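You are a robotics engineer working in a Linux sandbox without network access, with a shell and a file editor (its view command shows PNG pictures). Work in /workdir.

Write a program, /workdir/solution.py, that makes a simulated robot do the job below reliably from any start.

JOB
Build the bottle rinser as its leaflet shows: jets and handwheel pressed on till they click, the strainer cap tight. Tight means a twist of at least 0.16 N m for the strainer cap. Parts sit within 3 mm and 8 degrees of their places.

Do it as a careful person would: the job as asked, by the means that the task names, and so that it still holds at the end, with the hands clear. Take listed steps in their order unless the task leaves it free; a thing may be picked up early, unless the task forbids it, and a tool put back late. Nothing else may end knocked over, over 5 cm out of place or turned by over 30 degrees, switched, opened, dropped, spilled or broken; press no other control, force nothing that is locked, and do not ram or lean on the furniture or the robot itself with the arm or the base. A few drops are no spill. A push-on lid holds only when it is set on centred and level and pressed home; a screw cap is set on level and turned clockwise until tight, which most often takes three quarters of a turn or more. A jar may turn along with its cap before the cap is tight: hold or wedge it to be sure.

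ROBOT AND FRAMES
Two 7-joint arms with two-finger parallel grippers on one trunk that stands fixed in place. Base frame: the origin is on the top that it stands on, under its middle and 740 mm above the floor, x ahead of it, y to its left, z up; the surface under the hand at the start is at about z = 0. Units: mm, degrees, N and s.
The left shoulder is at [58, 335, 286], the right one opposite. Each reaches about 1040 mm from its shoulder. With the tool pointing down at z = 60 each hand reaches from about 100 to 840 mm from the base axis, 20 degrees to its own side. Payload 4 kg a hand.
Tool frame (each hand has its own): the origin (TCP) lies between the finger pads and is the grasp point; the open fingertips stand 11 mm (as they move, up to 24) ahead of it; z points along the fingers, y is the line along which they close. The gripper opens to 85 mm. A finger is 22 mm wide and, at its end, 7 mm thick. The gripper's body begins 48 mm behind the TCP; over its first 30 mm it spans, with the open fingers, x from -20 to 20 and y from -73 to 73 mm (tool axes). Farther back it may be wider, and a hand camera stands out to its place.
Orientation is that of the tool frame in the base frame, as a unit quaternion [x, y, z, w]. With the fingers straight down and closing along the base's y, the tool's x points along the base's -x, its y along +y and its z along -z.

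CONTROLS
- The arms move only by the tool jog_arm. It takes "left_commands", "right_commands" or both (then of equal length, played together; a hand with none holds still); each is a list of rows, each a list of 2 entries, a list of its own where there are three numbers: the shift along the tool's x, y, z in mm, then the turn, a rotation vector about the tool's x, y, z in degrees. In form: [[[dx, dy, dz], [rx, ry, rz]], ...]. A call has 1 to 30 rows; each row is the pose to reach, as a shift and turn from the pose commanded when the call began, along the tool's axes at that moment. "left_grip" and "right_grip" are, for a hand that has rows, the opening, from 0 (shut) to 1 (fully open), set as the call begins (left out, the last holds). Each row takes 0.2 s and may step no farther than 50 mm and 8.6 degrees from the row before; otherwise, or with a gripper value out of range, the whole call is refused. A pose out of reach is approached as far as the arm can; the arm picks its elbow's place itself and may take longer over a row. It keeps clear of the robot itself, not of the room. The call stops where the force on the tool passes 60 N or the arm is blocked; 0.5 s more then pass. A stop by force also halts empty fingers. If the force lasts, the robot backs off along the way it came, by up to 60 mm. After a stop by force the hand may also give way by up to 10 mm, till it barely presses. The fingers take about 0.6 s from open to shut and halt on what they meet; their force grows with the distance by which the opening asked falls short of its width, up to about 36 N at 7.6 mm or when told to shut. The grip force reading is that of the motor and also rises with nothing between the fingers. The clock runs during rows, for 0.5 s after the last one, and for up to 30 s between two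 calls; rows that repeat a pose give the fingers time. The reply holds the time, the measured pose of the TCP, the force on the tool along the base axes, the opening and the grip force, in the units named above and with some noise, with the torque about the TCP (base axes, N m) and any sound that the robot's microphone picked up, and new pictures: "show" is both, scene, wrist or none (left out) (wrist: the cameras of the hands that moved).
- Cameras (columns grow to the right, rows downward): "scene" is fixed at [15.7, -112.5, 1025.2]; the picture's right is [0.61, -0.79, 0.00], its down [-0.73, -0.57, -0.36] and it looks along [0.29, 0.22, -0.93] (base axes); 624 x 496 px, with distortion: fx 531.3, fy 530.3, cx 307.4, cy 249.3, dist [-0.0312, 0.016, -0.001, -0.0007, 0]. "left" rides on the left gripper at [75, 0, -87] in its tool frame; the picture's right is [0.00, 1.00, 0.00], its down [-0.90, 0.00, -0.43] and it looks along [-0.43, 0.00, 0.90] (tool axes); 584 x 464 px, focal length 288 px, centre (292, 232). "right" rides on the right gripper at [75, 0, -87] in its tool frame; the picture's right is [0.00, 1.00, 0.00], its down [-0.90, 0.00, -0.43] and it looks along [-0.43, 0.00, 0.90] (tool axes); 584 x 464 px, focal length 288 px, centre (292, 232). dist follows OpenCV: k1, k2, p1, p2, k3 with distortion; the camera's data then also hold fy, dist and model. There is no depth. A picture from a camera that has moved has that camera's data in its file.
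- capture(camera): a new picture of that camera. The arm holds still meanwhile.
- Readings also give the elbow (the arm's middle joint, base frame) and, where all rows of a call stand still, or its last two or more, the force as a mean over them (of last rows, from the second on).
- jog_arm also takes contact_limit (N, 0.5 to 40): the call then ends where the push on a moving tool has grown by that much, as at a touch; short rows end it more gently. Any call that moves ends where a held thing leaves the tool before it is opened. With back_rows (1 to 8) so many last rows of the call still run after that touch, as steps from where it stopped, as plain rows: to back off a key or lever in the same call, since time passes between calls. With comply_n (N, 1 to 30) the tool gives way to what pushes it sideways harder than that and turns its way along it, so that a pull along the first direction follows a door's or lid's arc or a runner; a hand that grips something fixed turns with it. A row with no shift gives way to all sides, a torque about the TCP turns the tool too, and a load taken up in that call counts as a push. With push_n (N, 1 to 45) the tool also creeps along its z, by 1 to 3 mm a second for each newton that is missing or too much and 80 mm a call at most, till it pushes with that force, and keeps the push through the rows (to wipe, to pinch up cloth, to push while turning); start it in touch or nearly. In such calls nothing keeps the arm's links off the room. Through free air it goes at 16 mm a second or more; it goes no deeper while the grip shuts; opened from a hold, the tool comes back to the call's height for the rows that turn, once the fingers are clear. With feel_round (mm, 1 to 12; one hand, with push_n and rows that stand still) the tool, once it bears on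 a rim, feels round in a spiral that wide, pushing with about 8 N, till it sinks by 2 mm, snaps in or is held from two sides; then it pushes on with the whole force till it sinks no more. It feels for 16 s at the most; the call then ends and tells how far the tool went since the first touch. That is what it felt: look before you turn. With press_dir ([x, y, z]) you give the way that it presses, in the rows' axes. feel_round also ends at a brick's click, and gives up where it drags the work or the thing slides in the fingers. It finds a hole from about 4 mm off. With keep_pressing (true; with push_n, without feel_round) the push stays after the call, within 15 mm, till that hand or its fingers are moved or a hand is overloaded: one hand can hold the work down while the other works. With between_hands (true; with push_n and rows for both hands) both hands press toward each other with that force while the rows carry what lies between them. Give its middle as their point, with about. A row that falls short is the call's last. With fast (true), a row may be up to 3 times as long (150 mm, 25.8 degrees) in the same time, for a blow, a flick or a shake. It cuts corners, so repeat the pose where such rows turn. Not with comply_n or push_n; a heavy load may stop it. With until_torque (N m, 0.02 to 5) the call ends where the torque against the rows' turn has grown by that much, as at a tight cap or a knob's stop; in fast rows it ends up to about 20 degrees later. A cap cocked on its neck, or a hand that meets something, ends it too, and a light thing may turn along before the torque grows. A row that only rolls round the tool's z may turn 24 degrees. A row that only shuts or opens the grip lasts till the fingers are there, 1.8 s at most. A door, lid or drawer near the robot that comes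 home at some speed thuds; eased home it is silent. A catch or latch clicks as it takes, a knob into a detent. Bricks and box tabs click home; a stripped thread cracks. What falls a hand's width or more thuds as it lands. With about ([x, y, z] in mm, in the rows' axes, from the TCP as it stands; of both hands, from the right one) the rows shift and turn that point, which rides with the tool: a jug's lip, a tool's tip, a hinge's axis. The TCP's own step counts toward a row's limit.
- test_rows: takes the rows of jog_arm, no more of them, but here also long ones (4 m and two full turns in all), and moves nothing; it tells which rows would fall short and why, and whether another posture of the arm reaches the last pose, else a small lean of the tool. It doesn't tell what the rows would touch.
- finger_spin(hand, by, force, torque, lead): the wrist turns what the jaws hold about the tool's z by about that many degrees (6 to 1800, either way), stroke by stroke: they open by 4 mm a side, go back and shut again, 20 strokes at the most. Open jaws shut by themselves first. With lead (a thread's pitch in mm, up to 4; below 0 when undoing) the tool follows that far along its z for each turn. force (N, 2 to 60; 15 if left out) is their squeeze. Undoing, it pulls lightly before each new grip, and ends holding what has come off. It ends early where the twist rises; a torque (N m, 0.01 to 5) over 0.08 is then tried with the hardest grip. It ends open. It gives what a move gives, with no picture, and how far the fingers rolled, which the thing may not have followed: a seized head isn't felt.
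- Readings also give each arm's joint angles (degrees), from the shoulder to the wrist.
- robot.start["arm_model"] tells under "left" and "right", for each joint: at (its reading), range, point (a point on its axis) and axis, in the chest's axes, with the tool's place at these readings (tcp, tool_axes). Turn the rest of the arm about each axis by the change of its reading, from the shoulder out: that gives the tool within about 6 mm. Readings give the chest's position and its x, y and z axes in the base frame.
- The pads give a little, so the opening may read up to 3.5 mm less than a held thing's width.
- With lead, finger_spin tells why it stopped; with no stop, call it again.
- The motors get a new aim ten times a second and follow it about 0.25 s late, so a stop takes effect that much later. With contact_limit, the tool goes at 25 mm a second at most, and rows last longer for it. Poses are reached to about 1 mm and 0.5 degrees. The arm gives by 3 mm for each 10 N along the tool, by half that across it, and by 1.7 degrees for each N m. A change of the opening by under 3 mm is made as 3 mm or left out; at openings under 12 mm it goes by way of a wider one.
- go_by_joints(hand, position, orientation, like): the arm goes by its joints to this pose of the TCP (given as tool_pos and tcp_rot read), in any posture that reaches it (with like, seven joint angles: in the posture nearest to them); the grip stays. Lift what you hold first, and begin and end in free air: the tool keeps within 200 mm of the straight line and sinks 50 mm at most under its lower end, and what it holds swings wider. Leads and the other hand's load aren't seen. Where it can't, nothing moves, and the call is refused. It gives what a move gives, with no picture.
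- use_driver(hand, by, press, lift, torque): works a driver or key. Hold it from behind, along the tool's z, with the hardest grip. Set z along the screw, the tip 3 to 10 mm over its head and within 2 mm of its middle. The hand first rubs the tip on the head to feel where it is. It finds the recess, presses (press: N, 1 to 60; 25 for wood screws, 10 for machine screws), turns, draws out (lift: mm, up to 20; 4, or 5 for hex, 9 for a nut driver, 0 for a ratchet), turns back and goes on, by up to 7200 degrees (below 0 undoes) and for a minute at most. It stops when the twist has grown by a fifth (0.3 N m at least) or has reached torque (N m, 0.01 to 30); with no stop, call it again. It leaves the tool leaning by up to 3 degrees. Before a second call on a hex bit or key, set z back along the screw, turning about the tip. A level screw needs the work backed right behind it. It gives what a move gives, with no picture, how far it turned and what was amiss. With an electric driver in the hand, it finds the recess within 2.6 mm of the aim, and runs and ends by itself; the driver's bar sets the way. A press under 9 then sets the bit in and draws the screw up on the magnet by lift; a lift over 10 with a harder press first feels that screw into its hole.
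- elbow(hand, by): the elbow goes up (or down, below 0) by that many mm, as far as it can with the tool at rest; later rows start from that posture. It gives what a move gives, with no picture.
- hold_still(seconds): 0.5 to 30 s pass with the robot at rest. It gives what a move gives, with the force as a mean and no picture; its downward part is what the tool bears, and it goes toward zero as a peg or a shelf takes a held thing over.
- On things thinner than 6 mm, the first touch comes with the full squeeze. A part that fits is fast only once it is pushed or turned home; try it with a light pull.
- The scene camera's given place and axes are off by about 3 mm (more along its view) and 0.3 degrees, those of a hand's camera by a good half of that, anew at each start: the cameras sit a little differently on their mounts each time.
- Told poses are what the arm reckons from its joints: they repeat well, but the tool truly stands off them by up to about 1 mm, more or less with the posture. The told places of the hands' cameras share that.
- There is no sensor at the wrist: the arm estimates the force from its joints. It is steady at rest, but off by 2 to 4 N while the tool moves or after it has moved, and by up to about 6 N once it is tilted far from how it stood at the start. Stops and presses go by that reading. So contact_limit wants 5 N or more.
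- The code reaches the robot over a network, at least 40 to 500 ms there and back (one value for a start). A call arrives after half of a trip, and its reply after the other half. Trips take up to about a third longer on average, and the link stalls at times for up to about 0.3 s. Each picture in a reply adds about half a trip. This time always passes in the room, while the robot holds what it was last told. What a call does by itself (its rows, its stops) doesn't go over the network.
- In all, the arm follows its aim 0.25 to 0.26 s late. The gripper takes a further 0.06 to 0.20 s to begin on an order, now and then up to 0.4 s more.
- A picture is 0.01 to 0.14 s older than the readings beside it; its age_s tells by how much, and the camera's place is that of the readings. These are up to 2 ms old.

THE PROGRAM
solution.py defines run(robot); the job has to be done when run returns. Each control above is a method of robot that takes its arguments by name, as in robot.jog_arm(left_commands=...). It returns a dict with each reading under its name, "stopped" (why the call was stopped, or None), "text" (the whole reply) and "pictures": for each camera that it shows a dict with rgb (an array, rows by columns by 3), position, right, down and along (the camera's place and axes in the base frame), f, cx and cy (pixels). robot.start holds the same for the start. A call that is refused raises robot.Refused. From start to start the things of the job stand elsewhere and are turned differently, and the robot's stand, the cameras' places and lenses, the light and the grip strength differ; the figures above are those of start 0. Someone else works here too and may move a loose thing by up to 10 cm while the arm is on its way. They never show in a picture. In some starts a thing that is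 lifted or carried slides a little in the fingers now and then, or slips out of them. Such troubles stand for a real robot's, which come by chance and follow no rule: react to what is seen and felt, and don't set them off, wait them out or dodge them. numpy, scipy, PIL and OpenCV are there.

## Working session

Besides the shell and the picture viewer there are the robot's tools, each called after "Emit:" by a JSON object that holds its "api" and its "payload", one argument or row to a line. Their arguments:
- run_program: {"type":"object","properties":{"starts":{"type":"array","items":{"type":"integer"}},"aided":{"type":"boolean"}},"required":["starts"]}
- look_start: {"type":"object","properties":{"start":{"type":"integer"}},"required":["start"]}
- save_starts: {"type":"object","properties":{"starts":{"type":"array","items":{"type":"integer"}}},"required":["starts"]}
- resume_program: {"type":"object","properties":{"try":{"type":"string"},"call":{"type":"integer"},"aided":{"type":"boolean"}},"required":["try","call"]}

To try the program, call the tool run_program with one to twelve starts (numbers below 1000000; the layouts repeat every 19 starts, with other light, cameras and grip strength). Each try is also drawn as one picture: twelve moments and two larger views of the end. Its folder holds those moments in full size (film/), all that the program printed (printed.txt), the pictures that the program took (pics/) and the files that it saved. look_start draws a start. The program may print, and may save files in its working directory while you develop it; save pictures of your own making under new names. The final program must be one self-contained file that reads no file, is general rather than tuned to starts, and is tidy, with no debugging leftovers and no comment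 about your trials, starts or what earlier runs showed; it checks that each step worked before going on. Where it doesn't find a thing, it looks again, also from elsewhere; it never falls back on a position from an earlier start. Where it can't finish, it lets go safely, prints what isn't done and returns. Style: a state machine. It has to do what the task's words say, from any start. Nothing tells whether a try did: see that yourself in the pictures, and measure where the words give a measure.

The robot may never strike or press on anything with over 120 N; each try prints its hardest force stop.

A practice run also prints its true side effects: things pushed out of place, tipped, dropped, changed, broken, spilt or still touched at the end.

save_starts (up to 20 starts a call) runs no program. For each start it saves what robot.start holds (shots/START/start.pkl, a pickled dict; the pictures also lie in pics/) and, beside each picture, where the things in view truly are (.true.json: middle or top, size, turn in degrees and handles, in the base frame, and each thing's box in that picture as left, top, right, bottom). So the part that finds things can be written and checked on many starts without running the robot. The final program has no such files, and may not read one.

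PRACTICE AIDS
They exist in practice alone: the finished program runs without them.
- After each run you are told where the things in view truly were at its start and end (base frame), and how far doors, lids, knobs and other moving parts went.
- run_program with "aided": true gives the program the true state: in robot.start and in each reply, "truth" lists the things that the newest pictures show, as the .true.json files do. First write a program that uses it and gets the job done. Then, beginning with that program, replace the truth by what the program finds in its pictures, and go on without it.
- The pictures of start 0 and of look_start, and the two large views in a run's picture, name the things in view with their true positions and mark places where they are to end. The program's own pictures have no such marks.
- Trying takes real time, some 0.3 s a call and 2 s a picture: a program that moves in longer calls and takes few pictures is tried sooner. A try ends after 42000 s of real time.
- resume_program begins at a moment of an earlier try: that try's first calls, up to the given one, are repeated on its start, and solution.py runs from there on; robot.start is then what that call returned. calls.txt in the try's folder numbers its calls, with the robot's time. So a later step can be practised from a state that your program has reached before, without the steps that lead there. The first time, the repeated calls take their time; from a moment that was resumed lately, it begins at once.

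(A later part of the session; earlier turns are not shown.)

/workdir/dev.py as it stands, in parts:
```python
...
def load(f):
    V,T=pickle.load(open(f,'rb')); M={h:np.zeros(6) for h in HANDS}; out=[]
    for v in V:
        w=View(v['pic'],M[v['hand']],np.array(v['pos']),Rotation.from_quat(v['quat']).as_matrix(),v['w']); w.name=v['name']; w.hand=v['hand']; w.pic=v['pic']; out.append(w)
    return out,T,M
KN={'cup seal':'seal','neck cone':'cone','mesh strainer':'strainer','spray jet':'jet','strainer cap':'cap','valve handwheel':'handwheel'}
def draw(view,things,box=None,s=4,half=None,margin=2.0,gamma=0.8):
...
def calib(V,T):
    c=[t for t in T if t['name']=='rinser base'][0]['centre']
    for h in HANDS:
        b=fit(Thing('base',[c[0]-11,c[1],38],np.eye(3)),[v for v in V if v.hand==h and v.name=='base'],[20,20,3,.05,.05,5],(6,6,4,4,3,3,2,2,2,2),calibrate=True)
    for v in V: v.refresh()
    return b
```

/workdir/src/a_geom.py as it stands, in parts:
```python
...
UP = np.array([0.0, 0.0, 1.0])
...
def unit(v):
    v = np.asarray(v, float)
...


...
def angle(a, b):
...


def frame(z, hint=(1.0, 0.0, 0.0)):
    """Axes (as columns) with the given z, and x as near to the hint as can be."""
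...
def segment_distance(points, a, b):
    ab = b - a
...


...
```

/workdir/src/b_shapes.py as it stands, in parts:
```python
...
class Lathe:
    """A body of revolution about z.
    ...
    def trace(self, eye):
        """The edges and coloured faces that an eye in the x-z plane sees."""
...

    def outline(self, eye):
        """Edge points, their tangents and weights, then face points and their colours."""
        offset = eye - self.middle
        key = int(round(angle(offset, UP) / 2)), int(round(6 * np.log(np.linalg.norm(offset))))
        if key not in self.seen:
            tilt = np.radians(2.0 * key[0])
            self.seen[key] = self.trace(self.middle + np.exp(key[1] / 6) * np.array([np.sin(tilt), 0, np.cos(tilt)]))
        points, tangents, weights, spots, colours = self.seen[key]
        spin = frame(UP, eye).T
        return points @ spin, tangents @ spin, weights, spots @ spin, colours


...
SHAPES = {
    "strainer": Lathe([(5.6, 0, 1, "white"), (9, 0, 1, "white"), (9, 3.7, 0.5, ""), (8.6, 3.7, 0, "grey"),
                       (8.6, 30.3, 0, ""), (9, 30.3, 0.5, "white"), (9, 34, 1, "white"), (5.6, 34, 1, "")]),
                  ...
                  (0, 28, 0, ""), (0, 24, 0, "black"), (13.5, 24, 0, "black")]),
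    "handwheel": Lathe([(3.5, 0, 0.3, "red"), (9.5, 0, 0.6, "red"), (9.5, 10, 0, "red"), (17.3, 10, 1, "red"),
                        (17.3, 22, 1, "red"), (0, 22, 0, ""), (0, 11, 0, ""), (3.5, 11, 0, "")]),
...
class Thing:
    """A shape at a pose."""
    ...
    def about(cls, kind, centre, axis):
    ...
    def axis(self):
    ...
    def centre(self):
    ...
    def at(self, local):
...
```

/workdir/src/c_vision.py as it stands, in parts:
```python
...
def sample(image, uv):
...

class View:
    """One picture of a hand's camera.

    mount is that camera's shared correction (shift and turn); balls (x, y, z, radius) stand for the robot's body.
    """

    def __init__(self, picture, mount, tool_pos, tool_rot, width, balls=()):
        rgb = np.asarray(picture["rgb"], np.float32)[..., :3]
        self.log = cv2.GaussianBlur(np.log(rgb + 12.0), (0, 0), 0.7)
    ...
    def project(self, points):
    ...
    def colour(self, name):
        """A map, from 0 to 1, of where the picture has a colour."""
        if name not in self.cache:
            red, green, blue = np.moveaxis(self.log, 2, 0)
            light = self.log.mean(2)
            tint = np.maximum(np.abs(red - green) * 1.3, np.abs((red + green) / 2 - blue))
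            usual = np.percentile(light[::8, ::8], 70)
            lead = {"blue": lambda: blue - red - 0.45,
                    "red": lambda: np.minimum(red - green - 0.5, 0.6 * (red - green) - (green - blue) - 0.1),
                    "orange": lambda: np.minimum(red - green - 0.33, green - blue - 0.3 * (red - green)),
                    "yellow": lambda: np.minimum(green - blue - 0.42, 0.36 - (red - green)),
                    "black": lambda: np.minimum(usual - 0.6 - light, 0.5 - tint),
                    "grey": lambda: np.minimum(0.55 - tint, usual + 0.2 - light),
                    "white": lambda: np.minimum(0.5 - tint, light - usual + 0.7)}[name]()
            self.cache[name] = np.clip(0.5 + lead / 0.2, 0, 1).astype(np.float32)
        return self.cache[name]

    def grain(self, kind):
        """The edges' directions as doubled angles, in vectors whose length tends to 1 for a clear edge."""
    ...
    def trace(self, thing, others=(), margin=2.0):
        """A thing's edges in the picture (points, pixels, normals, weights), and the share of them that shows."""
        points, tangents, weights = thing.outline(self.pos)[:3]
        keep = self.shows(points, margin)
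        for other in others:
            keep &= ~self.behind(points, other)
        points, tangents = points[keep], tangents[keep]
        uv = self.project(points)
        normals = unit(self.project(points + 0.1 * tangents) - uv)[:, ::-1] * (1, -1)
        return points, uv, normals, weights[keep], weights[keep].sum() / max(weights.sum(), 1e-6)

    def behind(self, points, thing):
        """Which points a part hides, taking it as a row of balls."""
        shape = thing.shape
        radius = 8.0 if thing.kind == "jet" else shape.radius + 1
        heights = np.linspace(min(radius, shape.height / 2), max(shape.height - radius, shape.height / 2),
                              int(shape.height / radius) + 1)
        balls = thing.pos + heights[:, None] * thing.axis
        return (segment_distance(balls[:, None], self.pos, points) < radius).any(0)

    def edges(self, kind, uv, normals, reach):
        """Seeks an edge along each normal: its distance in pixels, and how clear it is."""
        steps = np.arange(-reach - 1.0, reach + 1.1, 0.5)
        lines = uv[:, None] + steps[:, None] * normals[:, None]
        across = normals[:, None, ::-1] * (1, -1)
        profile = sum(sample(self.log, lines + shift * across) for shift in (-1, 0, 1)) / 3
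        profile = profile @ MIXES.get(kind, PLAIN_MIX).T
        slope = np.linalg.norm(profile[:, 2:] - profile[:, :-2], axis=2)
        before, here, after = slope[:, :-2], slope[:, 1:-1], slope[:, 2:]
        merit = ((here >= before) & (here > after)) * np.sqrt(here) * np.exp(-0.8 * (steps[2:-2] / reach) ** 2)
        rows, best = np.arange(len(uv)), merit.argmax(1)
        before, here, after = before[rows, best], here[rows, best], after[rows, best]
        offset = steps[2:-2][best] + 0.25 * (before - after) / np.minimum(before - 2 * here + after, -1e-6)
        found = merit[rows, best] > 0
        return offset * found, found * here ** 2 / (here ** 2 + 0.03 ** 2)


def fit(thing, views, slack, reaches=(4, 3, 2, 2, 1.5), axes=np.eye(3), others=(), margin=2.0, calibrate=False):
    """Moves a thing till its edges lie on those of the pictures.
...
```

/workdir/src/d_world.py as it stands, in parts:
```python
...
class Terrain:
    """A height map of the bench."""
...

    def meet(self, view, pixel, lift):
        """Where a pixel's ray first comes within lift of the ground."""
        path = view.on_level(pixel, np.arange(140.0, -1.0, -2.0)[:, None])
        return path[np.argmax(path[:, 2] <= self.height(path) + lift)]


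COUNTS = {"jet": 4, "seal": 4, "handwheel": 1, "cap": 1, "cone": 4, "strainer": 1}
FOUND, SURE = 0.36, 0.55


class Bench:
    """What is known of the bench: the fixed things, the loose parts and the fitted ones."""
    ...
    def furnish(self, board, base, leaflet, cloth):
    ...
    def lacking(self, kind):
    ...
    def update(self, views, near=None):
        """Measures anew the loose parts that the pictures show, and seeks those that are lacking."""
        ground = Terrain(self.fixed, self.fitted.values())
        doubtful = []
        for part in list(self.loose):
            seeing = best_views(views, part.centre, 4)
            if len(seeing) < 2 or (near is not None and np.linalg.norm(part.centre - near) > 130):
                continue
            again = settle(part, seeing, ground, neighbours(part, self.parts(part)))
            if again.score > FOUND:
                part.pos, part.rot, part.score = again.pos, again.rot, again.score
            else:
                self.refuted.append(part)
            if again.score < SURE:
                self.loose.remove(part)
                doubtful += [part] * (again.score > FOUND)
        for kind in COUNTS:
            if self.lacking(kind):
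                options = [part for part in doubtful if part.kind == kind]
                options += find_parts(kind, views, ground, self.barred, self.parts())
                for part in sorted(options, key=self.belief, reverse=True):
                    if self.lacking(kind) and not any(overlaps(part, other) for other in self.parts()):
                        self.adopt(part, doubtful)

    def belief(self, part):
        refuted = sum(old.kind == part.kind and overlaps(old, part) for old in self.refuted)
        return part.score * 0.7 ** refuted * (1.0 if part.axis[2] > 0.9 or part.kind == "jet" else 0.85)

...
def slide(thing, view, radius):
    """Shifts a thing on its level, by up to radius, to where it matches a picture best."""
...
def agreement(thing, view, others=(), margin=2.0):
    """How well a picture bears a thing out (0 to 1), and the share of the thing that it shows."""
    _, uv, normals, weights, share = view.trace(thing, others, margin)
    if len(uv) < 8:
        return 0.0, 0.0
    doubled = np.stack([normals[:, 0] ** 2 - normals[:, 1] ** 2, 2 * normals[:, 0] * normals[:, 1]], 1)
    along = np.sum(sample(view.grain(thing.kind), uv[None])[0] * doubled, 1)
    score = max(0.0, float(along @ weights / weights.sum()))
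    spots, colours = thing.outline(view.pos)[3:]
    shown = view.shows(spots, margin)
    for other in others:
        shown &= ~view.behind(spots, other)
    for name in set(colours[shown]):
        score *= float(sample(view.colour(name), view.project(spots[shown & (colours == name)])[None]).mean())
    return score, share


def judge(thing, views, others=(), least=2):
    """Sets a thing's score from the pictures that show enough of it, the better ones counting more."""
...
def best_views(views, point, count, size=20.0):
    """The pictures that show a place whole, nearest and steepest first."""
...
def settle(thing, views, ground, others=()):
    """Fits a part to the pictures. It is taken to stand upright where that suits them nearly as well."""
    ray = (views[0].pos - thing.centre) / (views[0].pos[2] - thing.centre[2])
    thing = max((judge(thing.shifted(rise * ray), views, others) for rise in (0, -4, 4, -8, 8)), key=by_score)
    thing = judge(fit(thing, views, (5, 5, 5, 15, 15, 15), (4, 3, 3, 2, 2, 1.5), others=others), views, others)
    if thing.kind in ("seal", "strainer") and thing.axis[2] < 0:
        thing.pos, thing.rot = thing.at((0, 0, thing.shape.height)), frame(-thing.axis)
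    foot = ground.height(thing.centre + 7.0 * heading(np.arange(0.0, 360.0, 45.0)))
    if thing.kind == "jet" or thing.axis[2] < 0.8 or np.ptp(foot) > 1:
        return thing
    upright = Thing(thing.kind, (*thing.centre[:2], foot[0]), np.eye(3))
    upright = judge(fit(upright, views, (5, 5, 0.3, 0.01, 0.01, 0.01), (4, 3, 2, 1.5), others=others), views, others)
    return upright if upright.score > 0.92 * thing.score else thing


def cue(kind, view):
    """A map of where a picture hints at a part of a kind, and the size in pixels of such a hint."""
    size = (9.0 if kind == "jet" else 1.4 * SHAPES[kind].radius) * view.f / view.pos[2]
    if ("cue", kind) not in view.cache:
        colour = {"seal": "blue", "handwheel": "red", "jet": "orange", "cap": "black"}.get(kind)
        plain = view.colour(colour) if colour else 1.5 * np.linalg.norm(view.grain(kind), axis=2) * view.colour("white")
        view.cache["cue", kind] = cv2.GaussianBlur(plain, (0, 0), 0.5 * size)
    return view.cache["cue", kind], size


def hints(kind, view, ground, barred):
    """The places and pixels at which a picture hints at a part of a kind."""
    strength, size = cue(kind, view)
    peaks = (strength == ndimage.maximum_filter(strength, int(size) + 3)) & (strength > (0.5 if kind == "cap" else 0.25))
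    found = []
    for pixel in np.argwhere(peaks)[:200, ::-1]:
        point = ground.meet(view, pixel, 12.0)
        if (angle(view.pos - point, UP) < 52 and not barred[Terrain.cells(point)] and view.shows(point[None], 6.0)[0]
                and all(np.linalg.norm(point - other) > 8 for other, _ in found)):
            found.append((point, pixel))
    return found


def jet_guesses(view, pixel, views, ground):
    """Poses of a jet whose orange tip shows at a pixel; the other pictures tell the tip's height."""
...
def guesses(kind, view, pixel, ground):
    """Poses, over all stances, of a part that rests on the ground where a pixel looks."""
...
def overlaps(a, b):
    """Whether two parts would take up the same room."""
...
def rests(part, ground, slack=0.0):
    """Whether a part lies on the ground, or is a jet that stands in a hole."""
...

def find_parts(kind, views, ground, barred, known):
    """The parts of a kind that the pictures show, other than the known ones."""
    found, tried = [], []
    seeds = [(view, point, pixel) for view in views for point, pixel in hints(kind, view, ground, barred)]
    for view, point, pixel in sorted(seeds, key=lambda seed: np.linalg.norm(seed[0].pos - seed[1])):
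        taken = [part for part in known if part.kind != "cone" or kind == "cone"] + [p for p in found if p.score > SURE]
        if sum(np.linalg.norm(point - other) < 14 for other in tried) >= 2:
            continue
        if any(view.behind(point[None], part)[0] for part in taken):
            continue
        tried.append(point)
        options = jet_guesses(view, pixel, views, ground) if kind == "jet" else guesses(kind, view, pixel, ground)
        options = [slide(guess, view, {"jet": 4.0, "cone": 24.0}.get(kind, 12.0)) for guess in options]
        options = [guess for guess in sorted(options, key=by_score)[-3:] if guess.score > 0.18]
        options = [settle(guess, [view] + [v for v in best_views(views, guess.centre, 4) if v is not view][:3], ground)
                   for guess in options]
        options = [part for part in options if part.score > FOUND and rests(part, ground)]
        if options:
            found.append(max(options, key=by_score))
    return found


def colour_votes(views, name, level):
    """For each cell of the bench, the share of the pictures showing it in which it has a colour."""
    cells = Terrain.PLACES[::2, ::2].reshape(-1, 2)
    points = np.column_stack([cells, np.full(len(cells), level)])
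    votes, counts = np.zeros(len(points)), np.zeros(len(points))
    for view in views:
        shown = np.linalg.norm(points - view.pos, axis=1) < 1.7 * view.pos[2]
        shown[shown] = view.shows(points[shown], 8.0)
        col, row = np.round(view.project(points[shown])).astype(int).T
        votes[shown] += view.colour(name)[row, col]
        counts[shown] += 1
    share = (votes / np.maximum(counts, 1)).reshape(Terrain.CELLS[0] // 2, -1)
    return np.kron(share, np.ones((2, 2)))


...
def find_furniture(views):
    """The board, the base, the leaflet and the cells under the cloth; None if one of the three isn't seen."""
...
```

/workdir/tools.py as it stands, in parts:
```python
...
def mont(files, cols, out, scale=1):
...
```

View /workdir/tmp/a.png

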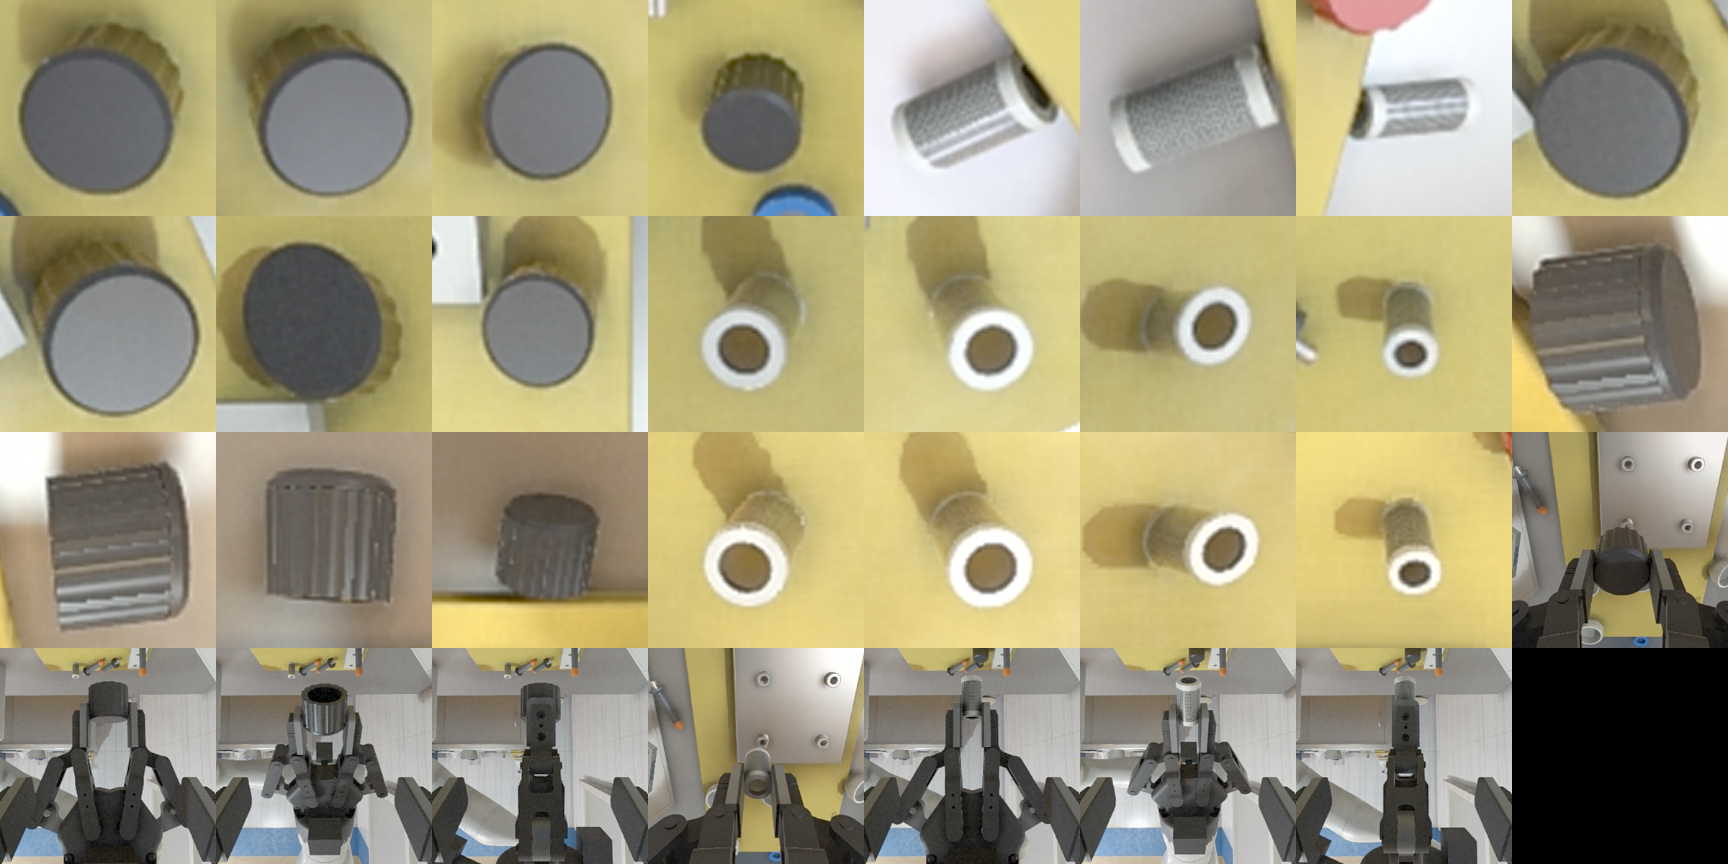

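```bash
cd /workdir && python3 - <<'E'
p='src/b_shapes.py'; s=open(p).read()
a=s.index('    "strainer": Lathe('); b=s.index('    "handwheel": Lathe(')
s=s[:a]+'''    "strainer": Lathe([(5.6, 0, 1, "pale"), (9, 0, 1, ""), (9, 3.7, 0.5, ""), (8.6, 3.7, 0, "dim"), (8.6, 30.3, 0, ""),
                       (9, 30.3, 0.5, ""), (9, 34, 1, "pale"), (5.6, 34, 1, "dim")]),
    "cap": Lathe([(13.5, 0, 1, ""), (17.2, 0, 1, "dark"), (17.2, 26, 0.7, ""), (15.3, 28, 0.4, "plain"), (0, 28, 0, ""),
                  (0, 24, 0, "dark"), (13.5, 24, 0, "dark")]),
'''+s[b:]
open(p,'w').write(s)
p='src/c_vision.py'; s=open(p).read()
s=s.replace('''                    "black": lambda: np.minimum(usual - 0.6 - light, 0.5 - tint),
''','''                    "dark": lambda: usual - 0.45 - light,
                    "plain": lambda: np.minimum(np.minimum(usual - 0.2 - light, 0.5 - tint),
                                                0.2 - cv2.morphologyEx(light, cv2.MORPH_GRADIENT, square(3))),
                    "pale": lambda: np.minimum(0.5 - tint, light - cv2.erode(light, square(11)) - 0.25),
                    "dim": lambda: cv2.dilate(light, square(25)) - light - 0.2,
''')
s=s.replace('''class View:''','''def square(size):
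    return np.ones((size, size), np.uint8)


class View:''')
open(p,'w').write(s)
p='src/d_world.py'; s=open(p).read()
s=s.replace('''        colour = {"seal": "blue", "handwheel": "red", "jet": "orange", "cap": "black"}.get(kind)
        plain = view.colour(colour) if colour else 1.5 * np.linalg.norm(view.grain(kind), axis=2) * view.colour("white")
        view.cache["cue", kind] = cv2.GaussianBlur(plain, (0, 0), 0.5 * size)''','''        strength = {"seal": lambda: view.colour("blue"),
                    "handwheel": lambda: view.colour("red"),
                    "jet": lambda: view.colour("orange"),
                    "cap": lambda: 0.5 * view.colour("dark") * view.colour("grey"),
                    "cone": lambda: 1.5 * np.linalg.norm(view.grain(kind), axis=2) * view.colour("white"),
                    "strainer": lambda: np.linalg.norm(view.grain(kind), axis=2) * view.colour("pale")}[kind]()
        view.cache["cue", kind] = cv2.GaussianBlur(strength, (0, 0), 0.5 * size)''')
s=s.replace('''(strength > (0.5 if kind == "cap" else 0.25))''','''(strength > (0.1 if kind == "strainer" else 0.25))''')
s=s.replace('''    thing = judge(fit(thing, views, (5, 5, 5, 15, 15, 15), (4, 3, 3, 2, 2, 1.5), others=others), views, others)
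    if thing.kind in ("seal", "strainer") and thing.axis[2] < 0:
        thing.pos, thing.rot = thing.at((0, 0, thing.shape.height)), frame(-thing.axis)
''','''    options = [thing, thing.flipped()] if thing.kind == "cap" else [thing]
    thing = max((judge(fit(option, views, (5, 5, 5, 15, 15, 15), (4, 3, 3, 2, 2, 1.5), others=others), views, others)
                 for option in options), key=by_score)
    if thing.kind in ("seal", "strainer") and thing.axis[2] < 0:
        thing = judge(thing.flipped(), views, others)
''')
open(p,'w').write(s)
p='src/b_shapes.py'; s=open(p).read()
s=s.replace('''    def outline(self, eye):
        points, tangents, weights, spots, colours = self.shape.outline((eye''','''    def flipped(self):
        return Thing.about(self.kind, self.centre, -self.axis)

    def outline(self, eye):
        points, tangents, weights, spots, colours = self.shape.outline((eye''')
open(p,'w').write(s)
E
cat > tmp/c6.py <<'E'
from dev import *
for st in (7,16,1):
    V,T,M=load(f'runs/005_start{st}/data.pkl')
    sv=[v for v in V if v.name=='survey']; allv=[v for v in V if v.name in('survey','base')]
    B=Bench([np.array([60,330.]),np.array([60,-330.])]); B.furnish(*find_furniture(sv)); calib(V,T); G=Terrain(B.fixed)
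    for k in ('cap','strainer'):
        t0=time.time(); t=[t for t in T if KN.get(t['name'])==k][0]
        F=sorted(find_parts(k,allv,G,B.barred,[]),key=by_score,reverse=True)
        print(st,k,'%.0fs'%(time.time()-t0),['%.2f %s %d'%(f.score,(f.centre-t['centre']).round().astype(int).tolist(),angle(f.axis,UP)) for f in F[:5]])
        f=min(F,key=lambda f:np.linalg.norm(f.centre-t['centre']))
        cl=[v for v in V if KN.get(v.name)==k]
        for vs in (cl,best_views(allv,f.centre,4)):
            if not vs: continue
            out=[]
            for g in (f,f.flipped())[:1+(k=='cap')]:
                g=judge(fit(g,vs,(5,5,5,15,15,15)),vs); out.append('%.2f/%d'%(g.score,angle(g.axis,UP)))
            g=settle(f,vs,G)
            for v in vs:
                sp,co=g.outline(v.pos)[3:]
                out.append('[%.2f '%agreement(g,v)[0]+' '.join('%s%.2f'%(n[:2],sample(v.colour(n),v.project(sp[co==n])[None]).mean()) for n in sorted(set(co)))+' cue%.2f]'%sample(cue(k,v)[0],v.project(g.centre[None])[None])[0,0])
            print('    ',*out)
E
python3 - < tmp/c6.py
```

```text
7 cap 5s ['0.83 [1, 0, 1] 0', '0.42 [-62, 552, 3] 160', '0.42 [-62, 552, 2] 161', '0.40 [129, 273, 4] 57', '0.38 [129, 278, 4] 56']
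     0.86/0 0.41/179 [0.84 pl1.00 cue0.37] [0.88 pl0.97 cue0.10]
     0.82/2 0.70/178 [0.89 pl1.00 cue0.41] [0.82 da0.97 pl0.95 cue0.29] [0.67 da1.00 pl0.74 cue0.09] [0.78 da1.00 pl0.92 cue0.30]
7 strainer 34s ['0.47 [104, 489, 9] 89', '0.46 [0, -1, 1] 89', '0.46 [0, -1, 1] 89', '0.44 [143, -7, 11] 78', '0.43 [106, 498, 9] 88']
     0.49/89 [0.36 di0.99 pa0.57 cue0.54] [0.56 di0.92 cue0.38]
     0.26/87 [0.34 di1.00 pa0.59 cue0.47] [0.21 di0.98 pa0.42 cue0.62]
16 cap 9s ['0.79 [0, 0, 0] 0', '0.43 [66, 392, -6] 56', '0.41 [67, 289, -5] 59', '0.40 [65, 296, -2] 58', '0.37 [61, 392, 1] 58']
     0.78/0 0.38/179 [0.82 pl1.00 cue0.38] [0.67 pl0.84 cue0.08]
     0.79/1 0.66/178 [0.78 pl1.00 cue0.44] [0.79 pl0.99 cue0.36] [0.79 da1.00 pl0.98 cue0.41] [0.80 da0.99 pl0.94 cue0.35]
16 strainer 34s ['0.80 [0, 0, 0] 0', '0.43 [234, 132, -17] 59', '0.40 [130, 556, -8] 87', '0.37 [-59, 456, -16] 85', '0.37 [227, 210, -4] 57']
     0.73/1 [0.71 pa1.00 cue0.43] [0.69 pa1.00 cue0.43]
     0.79/2 [0.74 pa1.00 cue0.49] [0.73 di0.94 pa1.00 cue0.39] [0.84 di1.00 pa1.00 cue0.42] [0.78 di0.95 pa1.00 cue0.32]
1 cap 6s ['0.67 [-1, 0, 2] 90', '0.43 [-58, 747, -1] 178', '0.40 [97, 555, 8] 174', '0.40 [96, 550, 12] 171', '0.39 [97, 554, 12] 159']
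     0.67/89 0.50/92 [0.69 da0.97 cue0.39] [0.63 da0.88 cue0.33]
     0.67/90 0.60/90 [0.64 da1.00 cue0.46] [0.68 da1.00 cue0.43]
1 strainer 35s ['0.82 [0, 0, 1] 0', '0.82 [0, 0, 1] 0', '0.43 [48, -204, -11] 89', '0.41 [95, 516, -10] 85', '0.41 [39, -209, -15] 85']
     0.75/1 [0.77 pa1.00 cue0.38] [0.73 pa1.00 cue0.37]
     0.83/1 [0.67 di0.86 pa1.00 cue0.42] [0.77 di0.97 pa1.00 cue0.30] [0.82 di0.99 pa1.00 cue0.22] [0.88 di1.00 pa1.00 cue0.27]
```

```bash
cd /workdir && python3 - <<'E'
p='src/c_vision.py'; s=open(p).read()
a=s.index('    def behind(self'); b=s.index('    def edges(self')
s=s[:a]+s[b:]
s=s.replace("keep &= ~self.behind(points, other)","keep &= ~other.hides(points, self.pos)")
open(p,'w').write(s)
p='src/b_shapes.py'; s=open(p).read()
s=s.replace('''    def outline(self, eye):
        points, tangents, weights, spots, colours = self.shape.outline((eye''','''    def hides(self, points, eye):
        """Which points a part hides from an eye, taking it as a row of balls."""
        height = self.shape.height
        radius = 8.0 if self.kind == "jet" else self.shape.radius + 1
        heights = np.linspace(min(radius, height / 2), max(height - radius, height / 2), int(height / radius) + 1)
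        balls = self.pos + heights[:, None] * self.axis
        return (segment_distance(balls[:, None], eye, points) < radius).any(0)

    def outline(self, eye):
        points, tangents, weights, spots, colours = self.shape.outline((eye''')
open(p,'w').write(s)
p='src/d_world.py'; s=open(p).read()
s=s.replace("shown &= ~view.behind(spots, other)","shown &= ~other.hides(spots, view.pos)")
s=s.replace('''    def meet(self, view''','''    def hides(self, points, eye):
        path = points + unit(eye - points) * np.array([5.0, 10.0, 17.0, 26.0])[:, None, None]
        return (path[..., 2] < self.height(path)).any(0)

    def meet(self, view''')
s=s.replace('''FOUND, SURE = 0.36, 0.55
''','''FOUND = {"jet": 0.33, "seal": 0.4, "handwheel": 0.36, "cap": 0.45, "cone": 0.48, "strainer": 0.42}
SURE = {"jet": 0.48, "seal": 0.6, "handwheel": 0.5, "cap": 0.62, "cone": 0.68, "strainer": 0.62}
''')
s=s.replace('''            if again.score > FOUND:''','''            if again.score > FOUND[part.kind]:''').replace('''            if again.score < SURE:''','''            if again.score < SURE[part.kind]:''').replace("(again.score > FOUND)","(again.score > FOUND[part.kind])")
s=s.replace("options += find_parts(kind, views, ground, self.barred, self.parts())","options += find_parts(kind, self.lacking(kind), views, ground, self.barred, self.parts())")
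s=s.replace('''    ray = (views[0].pos - thing.centre) / (views[0].pos[2] - thing.centre[2])
    thing = max((judge''','''    others = [ground, *others]
    ray = (views[0].pos - thing.centre) / (views[0].pos[2] - thing.centre[2])
    thing = max((judge''')
s=s.replace('''        refuted = sum(old.kind == part.kind and overlaps(old, part) for old in self.refuted)
        return part.score * 0.7 ** refuted * (1.0 if part.axis[2] > 0.9 or part.kind == "jet" else 0.85)''','''        """A part's score, less for an odd stance, a far place, or a place that a close look has refuted."""
        refuted = sum(old.kind == part.kind and overlaps(old, part) for old in self.refuted)
        odd = part.kind != "jet" and part.axis[2] < 0.9 and abs(part.axis[2]) > 0.15
        far = (np.abs((part.centre - self.board.pos) @ self.board.rot)[:2] > (270, 470)).any()
        return part.score * 0.7 ** refuted * 0.85 ** (int(odd) + int(far))''')
s=s.replace('''(strength > (0.1 if kind == "strainer" else 0.25))''','''(strength > 0.22)''')
a=s.index('def find_parts('); b=s.index('def colour_votes')
s=s[:a]+'''def find_parts(kind, wanted, views, ground, barred, known):
    """Parts of a kind that the pictures show, other than the known ones; upright ones are sought first."""
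    found, seeds = [], []

    def explained(view, point):
        parts = [part for part in known if part.kind != "cone" or kind == "cone"]
        parts += [part for part in found if part.score > SURE[kind]]
        return any(part.hides(point[None], view.pos)[0] for part in parts)

    hinted = [(view, point, pixel) for view in views for point, pixel in hints(kind, view, ground, barred)]
    for view, point, pixel in sorted(hinted, key=lambda seed: np.linalg.norm(seed[0].pos - seed[1])):
        if sum(np.linalg.norm(point - other) < 14 for _, other, _ in seeds) < 2 and not explained(view, point):
            options = jet_guesses(view, pixel, views, ground) if kind == "jet" else guesses(kind, view, pixel, ground)
            seeds.append((view, point, options))
    radius = {"jet": 4.0, "cone": 24.0}.get(kind, 12.0)
    for upright in (True, False):
        leads = [(view, point, sorted((slide(guess, view, radius) for guess in options
                                       if (guess.axis[2] > 0.99) == upright), key=by_score, reverse=True)[:3])
                 for view, point, options in seeds if not explained(view, point)]
        leads = sorted((lead for lead in leads if lead[2]), key=lambda lead: -lead[2][0].score)
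        for view, point, options in leads[:12 if upright else 30]:
            if sum(part.score > SURE[kind] for part in found) >= wanted:
                return found
            if explained(view, point):
                continue
            options = [settle(guess, [view] + [v for v in best_views(views, guess.centre, 4) if v is not view][:3],
                              ground) for guess in options if guess.score > 0.18]
            options = [part for part in options if part.score > FOUND[kind] and rests(part, ground)
                       and not any(overlaps(part, other) and other.score > part.score for other in found)]
            if options:
                part = max(options, key=by_score)
                found = [other for other in found if not overlaps(part, other)] + [part]
    return found


'''+s[b:]
open(p,'w').write(s)
s=open('tmp/c5.py').read().replace("find_parts(k,allv","find_parts(k,COUNTS[k],allv"); open('tmp/c5.py','w').write(s)
E
python3 - < tmp/c5.py
```

```text
board [297.48  48.58  11.99] base [277.84  50.22  36.51] 0.6055035035708993 leaflet [471.17 -28.97  -0.  ] 3.4s
jet 4 / 4 4.8s: 0.57 [1, 0, 0] 94/95; 0.56 [1, 0, 1] 97/95; 0.51 [1, 0, 1] 93/95; 0.49 [0, 0, 1] 93/95; 
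seal 4 / 4 0.7s: 0.84 [-1, -1, 0] 0/0; 0.84 [1, -1, 0] 0/0; 0.72 [-3, -1, 0] 0/0; 0.73 [0, 0, 0] 40/39; 
handwheel 1 / 1 0.4s: 0.59 [0, 0, 0] 0/0; 
cap 1 / 1 0.7s: 0.83 [1, 0, 1] 0/0; 
cone 4 / 4 1.4s: 0.90 [-1, 0, 0] 0/0; 0.87 [-1, 0, 1] 0/0; 0.86 [-1, 0, 0] 0/0; 0.85 [-1, 0, 1] 0/0; 
strainer 2 / 1 18.3s: 0.58 [1, -1, 1] 89/90; 0.46 FALSE[252 362  17] 89/90; 
close: jet 0.59 [2, 1, 1] 94/95; jet 0.63 [1, 0, 2] 95/95; jet 0.54 [1, 0, 1] 96/95; jet 0.46 [1, 0, 0] 94/95; seal 0.78 [-1, -1, -1] 0/0; seal 0.96 [1, 1, 0] 0/0; seal 0.79 [-1, 0, 0] 0/0; seal 0.72 [-1, -1, 0] 38/39; hand 0.62 [1, 1, 0] 0/0; cap 0.86 [1, 1, 0] 0/0; cone 0.82 [-2, 0, 1] 0/0; cone 0.94 [-1, -1, 0] 0/0; cone 0.90 [-1, 0, 0] 0/0; cone 0.88 [-1, -1, 1] 0/0; stra 0.62 [0, 0, 1] 89/90
board [346.68  98.86  12.  ] base [325.68  99.13  38.77] 0.5958248744866638 leaflet [523.75 125.79   0.01] 2.8s
jet 4 / 4 4.3s: 0.58 [0, 0, 0] 92/95; 0.54 [0, 0, 0] 94/95; 0.51 [1, 0, 1] 96/95; 0.51 [0, 0, 0] 94/95; 
seal 4 / 4 0.6s: 0.88 [1, 1, 0] 0/0; 0.83 [0, 1, 0] 0/0; 0.70 [0, 1, 0] 0/0; 0.73 [0, 1, 2] 45/45; 
handwheel 1 / 1 0.4s: 0.77 [-1, 0, 0] 0/0; 
cap 1 / 1 0.9s: 0.80 [0, 0, 0] 0/0; 
cone 6 / 4 18.2s: 0.88 [0, 1, 1] 0/0; 0.81 [0, 1, 1] 0/0; 0.64 [1, 1, 3] 60/60; 0.51 [0, 0, 0] 0/0; 0.52 FALSE[518 -58  35] 121/0; 0.50 FALSE[ 436 -148   54] 66/0; 
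strainer 1 / 1 1.7s: 0.80 [0, 0, 0] 0/0; 
close: jet 0.58 [1, 0, 2] 96/95; jet 0.62 [0, 1, 1] 94/95; jet 0.55 [1, 0, 2] 94/95; jet 0.62 [0, 0, 1] 93/95; seal 0.94 [0, 1, 0] 0/0; seal 0.74 [1, 1, 0] 0/0; seal 0.62 [0, 1, 0] 0/0; seal 0.77 [0, 1, 2] 46/45; hand 0.58 [0, 0, 0] 0/0; cap 0.77 [0, 0, 0] 0/0; cone 0.91 [0, 1, 1] 0/0; cone 0.89 [-1, 1, 1] 0/0; cone 0.66 [1, 1, 2] 61/60; cone 0.87 [-1, 1, 1] 0/0; stra 0.70 [0, 0, 0] 0/0
board [296.79  -2.36  12.  ] base [278.2   -1.83  35.47] 0.5632183832300953 leaflet [ 465.5  -100.38    0.01] 3.1s
jet 4 / 4 5.0s: 0.60 [-1, 0, 1] 93/95; 0.55 [-1, 0, 0] 93/95; 0.55 [0, 0, 1] 93/95; 0.52 [0, 0, 0] 92/95; 
seal 4 / 4 0.5s: 0.86 [0, 1, 0] 0/0; 0.83 [0, 0, 0] 0/0; 0.81 [0, 0, 0] 0/0; 0.44 [-1, 0, -1] 0/0; 
handwheel 1 / 1 0.4s: 0.60 [0, 0, 0] 0/0; 
cap 1 / 1 4.2s: 0.67 [-1, 0, 2] 90/90; 
cone 4 / 4 1.4s: 0.87 [0, 1, 1] 0/0; 0.87 [-1, 1, 1] 1/0; 0.81 [-1, 1, 0] 0/0; 0.80 [-1, 1, 1] 0/0; 
strainer 1 / 1 1.9s: 0.82 [0, 0, 1] 0/0; 
close: jet 0.67 [-1, -1, 2] 93/95; jet 0.55 [-1, -1, 2] 92/95; jet 0.59 [0, 0, 2] 93/95; jet 0.56 [0, 0, 1] 94/95; seal 0.88 [-1, 1, 0] 0/0; seal 0.77 [-1, 1, -1] 0/0; seal 0.95 [0, 0, 0] 0/0; seal 0.78 [-1, 1, 0] 0/0; hand 0.63 [0, 0, 0] 0/0; cap 0.67 [0, 0, 2] 89/90; cone 0.93 [-1, 1, 0] 0/0; cone 0.93 [-1, 1, 0] 1/0; cone 0.68 [-1, 0, 0] 0/0; cone 0.81 [-1, 1, 0] 0/0; stra 0.75 [0, 0, 0] 0/0
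```

```bash
cd /workdir && cat > tmp/c7.py <<'E'
from dev import *
import collections
stats=collections.defaultdict(list); ims=[]
for st in (7,16,1):
    V,T,M=load(f'runs/005_start{st}/data.pkl')
    sv=[v for v in V if v.name=='survey']; allv=[v for v in V if v.name in('survey','base')]
    f=f'tmp/bench{st}.pkl'
    B=Bench([np.array([60,330.]),np.array([60,-330.])]); B.furnish(*find_furniture(sv)); calib(V,T); G=Terrain(B.fixed)
    if os.path.exists(f): B.loose=[Thing(*a) for a in pickle.load(open(f,'rb'))]
    else: B.update(allv); pickle.dump([(p.kind,p.pos,p.rot) for p in B.loose],open(f,'wb'))
    for p in B.loose:
        se=best_views([v for v in V if KN.get(v.name)==p.kind],p.centre,2)
        if len(se)<2: continue
        a=fit(p,se,(5,5,5,5,5,5),others=[G])
        if p.kind=='jet' and len(ims)<6: ims.append(draw(se[0],[a],half=70,s=4))
        for v in se:
            P,uv,n,w,_=v.trace(a,[G]); off,cl=v.edges(a.kind,uv,n,2.5)
            L=(P-a.pos)@a.rot; r=np.hypot(L[:,0],L[:,1]); rad=np.c_[L[:,:2]/r[:,None],0*r]@a.rot.T
            jr=np.sum((v.project(P+0.01*rad)-uv)*n,1)*100; jz=np.sum((v.project(P+0.01*a.axis)-uv)*n,1)*100
            for i in range(len(P)):
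                k=[tuple(x) for x in a.shape.rz if abs(x[0]-r[i])<.01 and abs(x[1]-L[i,2])<.01]
                stats[a.kind,k[0] if k else ('side',round(r[i]),int(L[i,2]//12*12))].append((jr[i],jz[i],off[i],cl[i]))
for k,v in sorted(stats.items(),key=str):
    v=np.array(v); 
    if len(v)<40: continue
    A=v[:,:2]; b=v[:,2]; x=np.zeros(2)
    for it in range(5):
        w=v[:,3]/(1+((b-A@x)/0.8)**2)**2; x=np.linalg.solve(A.T*w@A+np.eye(2)*3,A.T*w@b)
    print(k[0],[float(a) if not isinstance(a,str) else a for a in k[1]],len(v),'dr,dz',x,'clear %.2f'%v[:,3].mean(),'mad %.2f'%np.median(np.abs(b-A@x)))
mont(ims,3,'tmp/a.png')
E
python3 - < tmp/c7.py
```

```text
cap ['side', 17.0, 0.0] 58 dr,dz [-0.07 -0.  ] clear 0.97 mad 0.44
cap ['side', 17.0, 12.0] 48 dr,dz [-0.13  0.  ] clear 0.98 mad 0.19
cap [15.3, 28.0] 219 dr,dz [ 0.17 -0.1 ] clear 0.96 mad 0.21
cap [17.2, 0.0] 138 dr,dz [0.03 0.08] clear 0.94 mad 0.28
cap [17.2, 26.0] 226 dr,dz [0.07 0.09] clear 0.97 mad 0.17
cone ['side', 26.0, 12.0] 219 dr,dz [0.05 0.  ] clear 0.97 mad 0.24
cone ['side', 26.0, 24.0] 43 dr,dz [0.04 0.  ] clear 0.98 mad 0.25
cone [17.0, 0.0] 49 dr,dz [ 0.68 -0.31] clear 0.91 mad 0.37
cone [23.0, 28.0] 1425 dr,dz [-0.13 -0.13] clear 0.98 mad 0.32
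cone [26.0, 12.5] 658 dr,dz [-0.01 -0.04] clear 0.94 mad 0.25
cone [26.0, 27.5] 1604 dr,dz [-0.15  0.54] clear 0.96 mad 0.29
cone [9.3, 0.0] 302 dr,dz [0.06 1.27] clear 0.97 mad 0.62
cone [9.3, 5.0] 510 dr,dz [-0.27 -0.3 ] clear 0.98 mad 0.31
handwheel ['side', 17.0, 12.0] 48 dr,dz [0.09 0.  ] clear 0.98 mad 0.25
handwheel [17.3, 10.0] 134 dr,dz [-0.14 -0.05] clear 0.92 mad 0.74
handwheel [17.3, 22.0] 264 dr,dz [-0.05 -0.04] clear 0.93 mad 0.38
jet ['side', 12.0, 12.0] 81 dr,dz [-0.28 -0.  ] clear 0.96 mad 0.36
jet ['side', 3.0, 72.0] 48 dr,dz [0.04 0.03] clear 0.97 mad 0.25
jet ['side', 4.0, 0.0] 164 dr,dz [-0.15 -0.  ] clear 0.92 mad 0.87
jet ['side', 5.0, 72.0] 48 dr,dz [0.15 0.1 ] clear 0.97 mad 0.24
jet ['side', 6.0, 12.0] 180 dr,dz [0.41 0.  ] clear 0.94 mad 0.45
jet ['side', 6.0, 24.0] 192 dr,dz [0.27 0.  ] clear 0.96 mad 0.42
jet ['side', 6.0, 36.0] 240 dr,dz [0.2 0. ] clear 0.96 mad 0.39
jet ['side', 6.0, 48.0] 240 dr,dz [ 0.09 -0.  ] clear 0.96 mad 0.26
jet ['side', 6.0, 60.0] 240 dr,dz [0.26 0.  ] clear 0.95 mad 0.36
jet ['side', 6.0, 72.0] 48 dr,dz [ 0.29 -0.  ] clear 0.97 mad 0.29
jet [12.0, 11.0] 540 dr,dz [-0.33  0.06] clear 0.93 mad 0.21
jet [12.0, 15.0] 544 dr,dz [-0.21 -0.64] clear 0.93 mad 0.47
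jet [2.5, 80.0] 331 dr,dz [ 0.08 -0.17] clear 0.96 mad 0.27
jet [4.0, 0.0] 339 dr,dz [-0.86  0.35] clear 0.78 mad 0.65
jet [6.0, 15.0] 158 dr,dz [ 0.08 -0.34] clear 0.72 mad 1.32
jet [6.0, 66.0] 264 dr,dz [0.29 0.74] clear 0.96 mad 0.35
seal ['side', 17.0, 0.0] 192 dr,dz [-0.06 -0.  ] clear 0.98 mad 0.27
seal [17.0, 0.0] 489 dr,dz [-0.47  0.03] clear 0.96 mad 0.48
seal [17.0, 9.0] 1056 dr,dz [ 0.09 -0.23] clear 0.96 mad 0.31
seal [9.2, 0.0] 234 dr,dz [0.12 1.22] clear 0.92 mad 0.62
seal [9.2, 9.0] 576 dr,dz [-0.42 -0.15] clear 0.94 mad 0.60
strainer ['side', 9.0, 0.0] 48 dr,dz [-0.02  0.  ] clear 0.88 mad 0.31
strainer ['side', 9.0, 12.0] 60 dr,dz [ 0.02 -0.  ] clear 0.82 mad 0.48
strainer [5.6, 34.0] 80 dr,dz [-0.09  0.09] clear 1.00 mad 0.13
strainer [9.0, 0.0] 90 dr,dz [-0.19 -0.08] clear 0.92 mad 0.54
strainer [9.0, 3.7] 78 dr,dz [-0.07  0.32] clear 0.90 mad 0.44
strainer [9.0, 30.3] 82 dr,dz [-0.28 -0.11] clear 0.98 mad 0.47
strainer [9.0, 34.0] 122 dr,dz [ 0.05 -0.09] clear 0.95 mad 0.19
```

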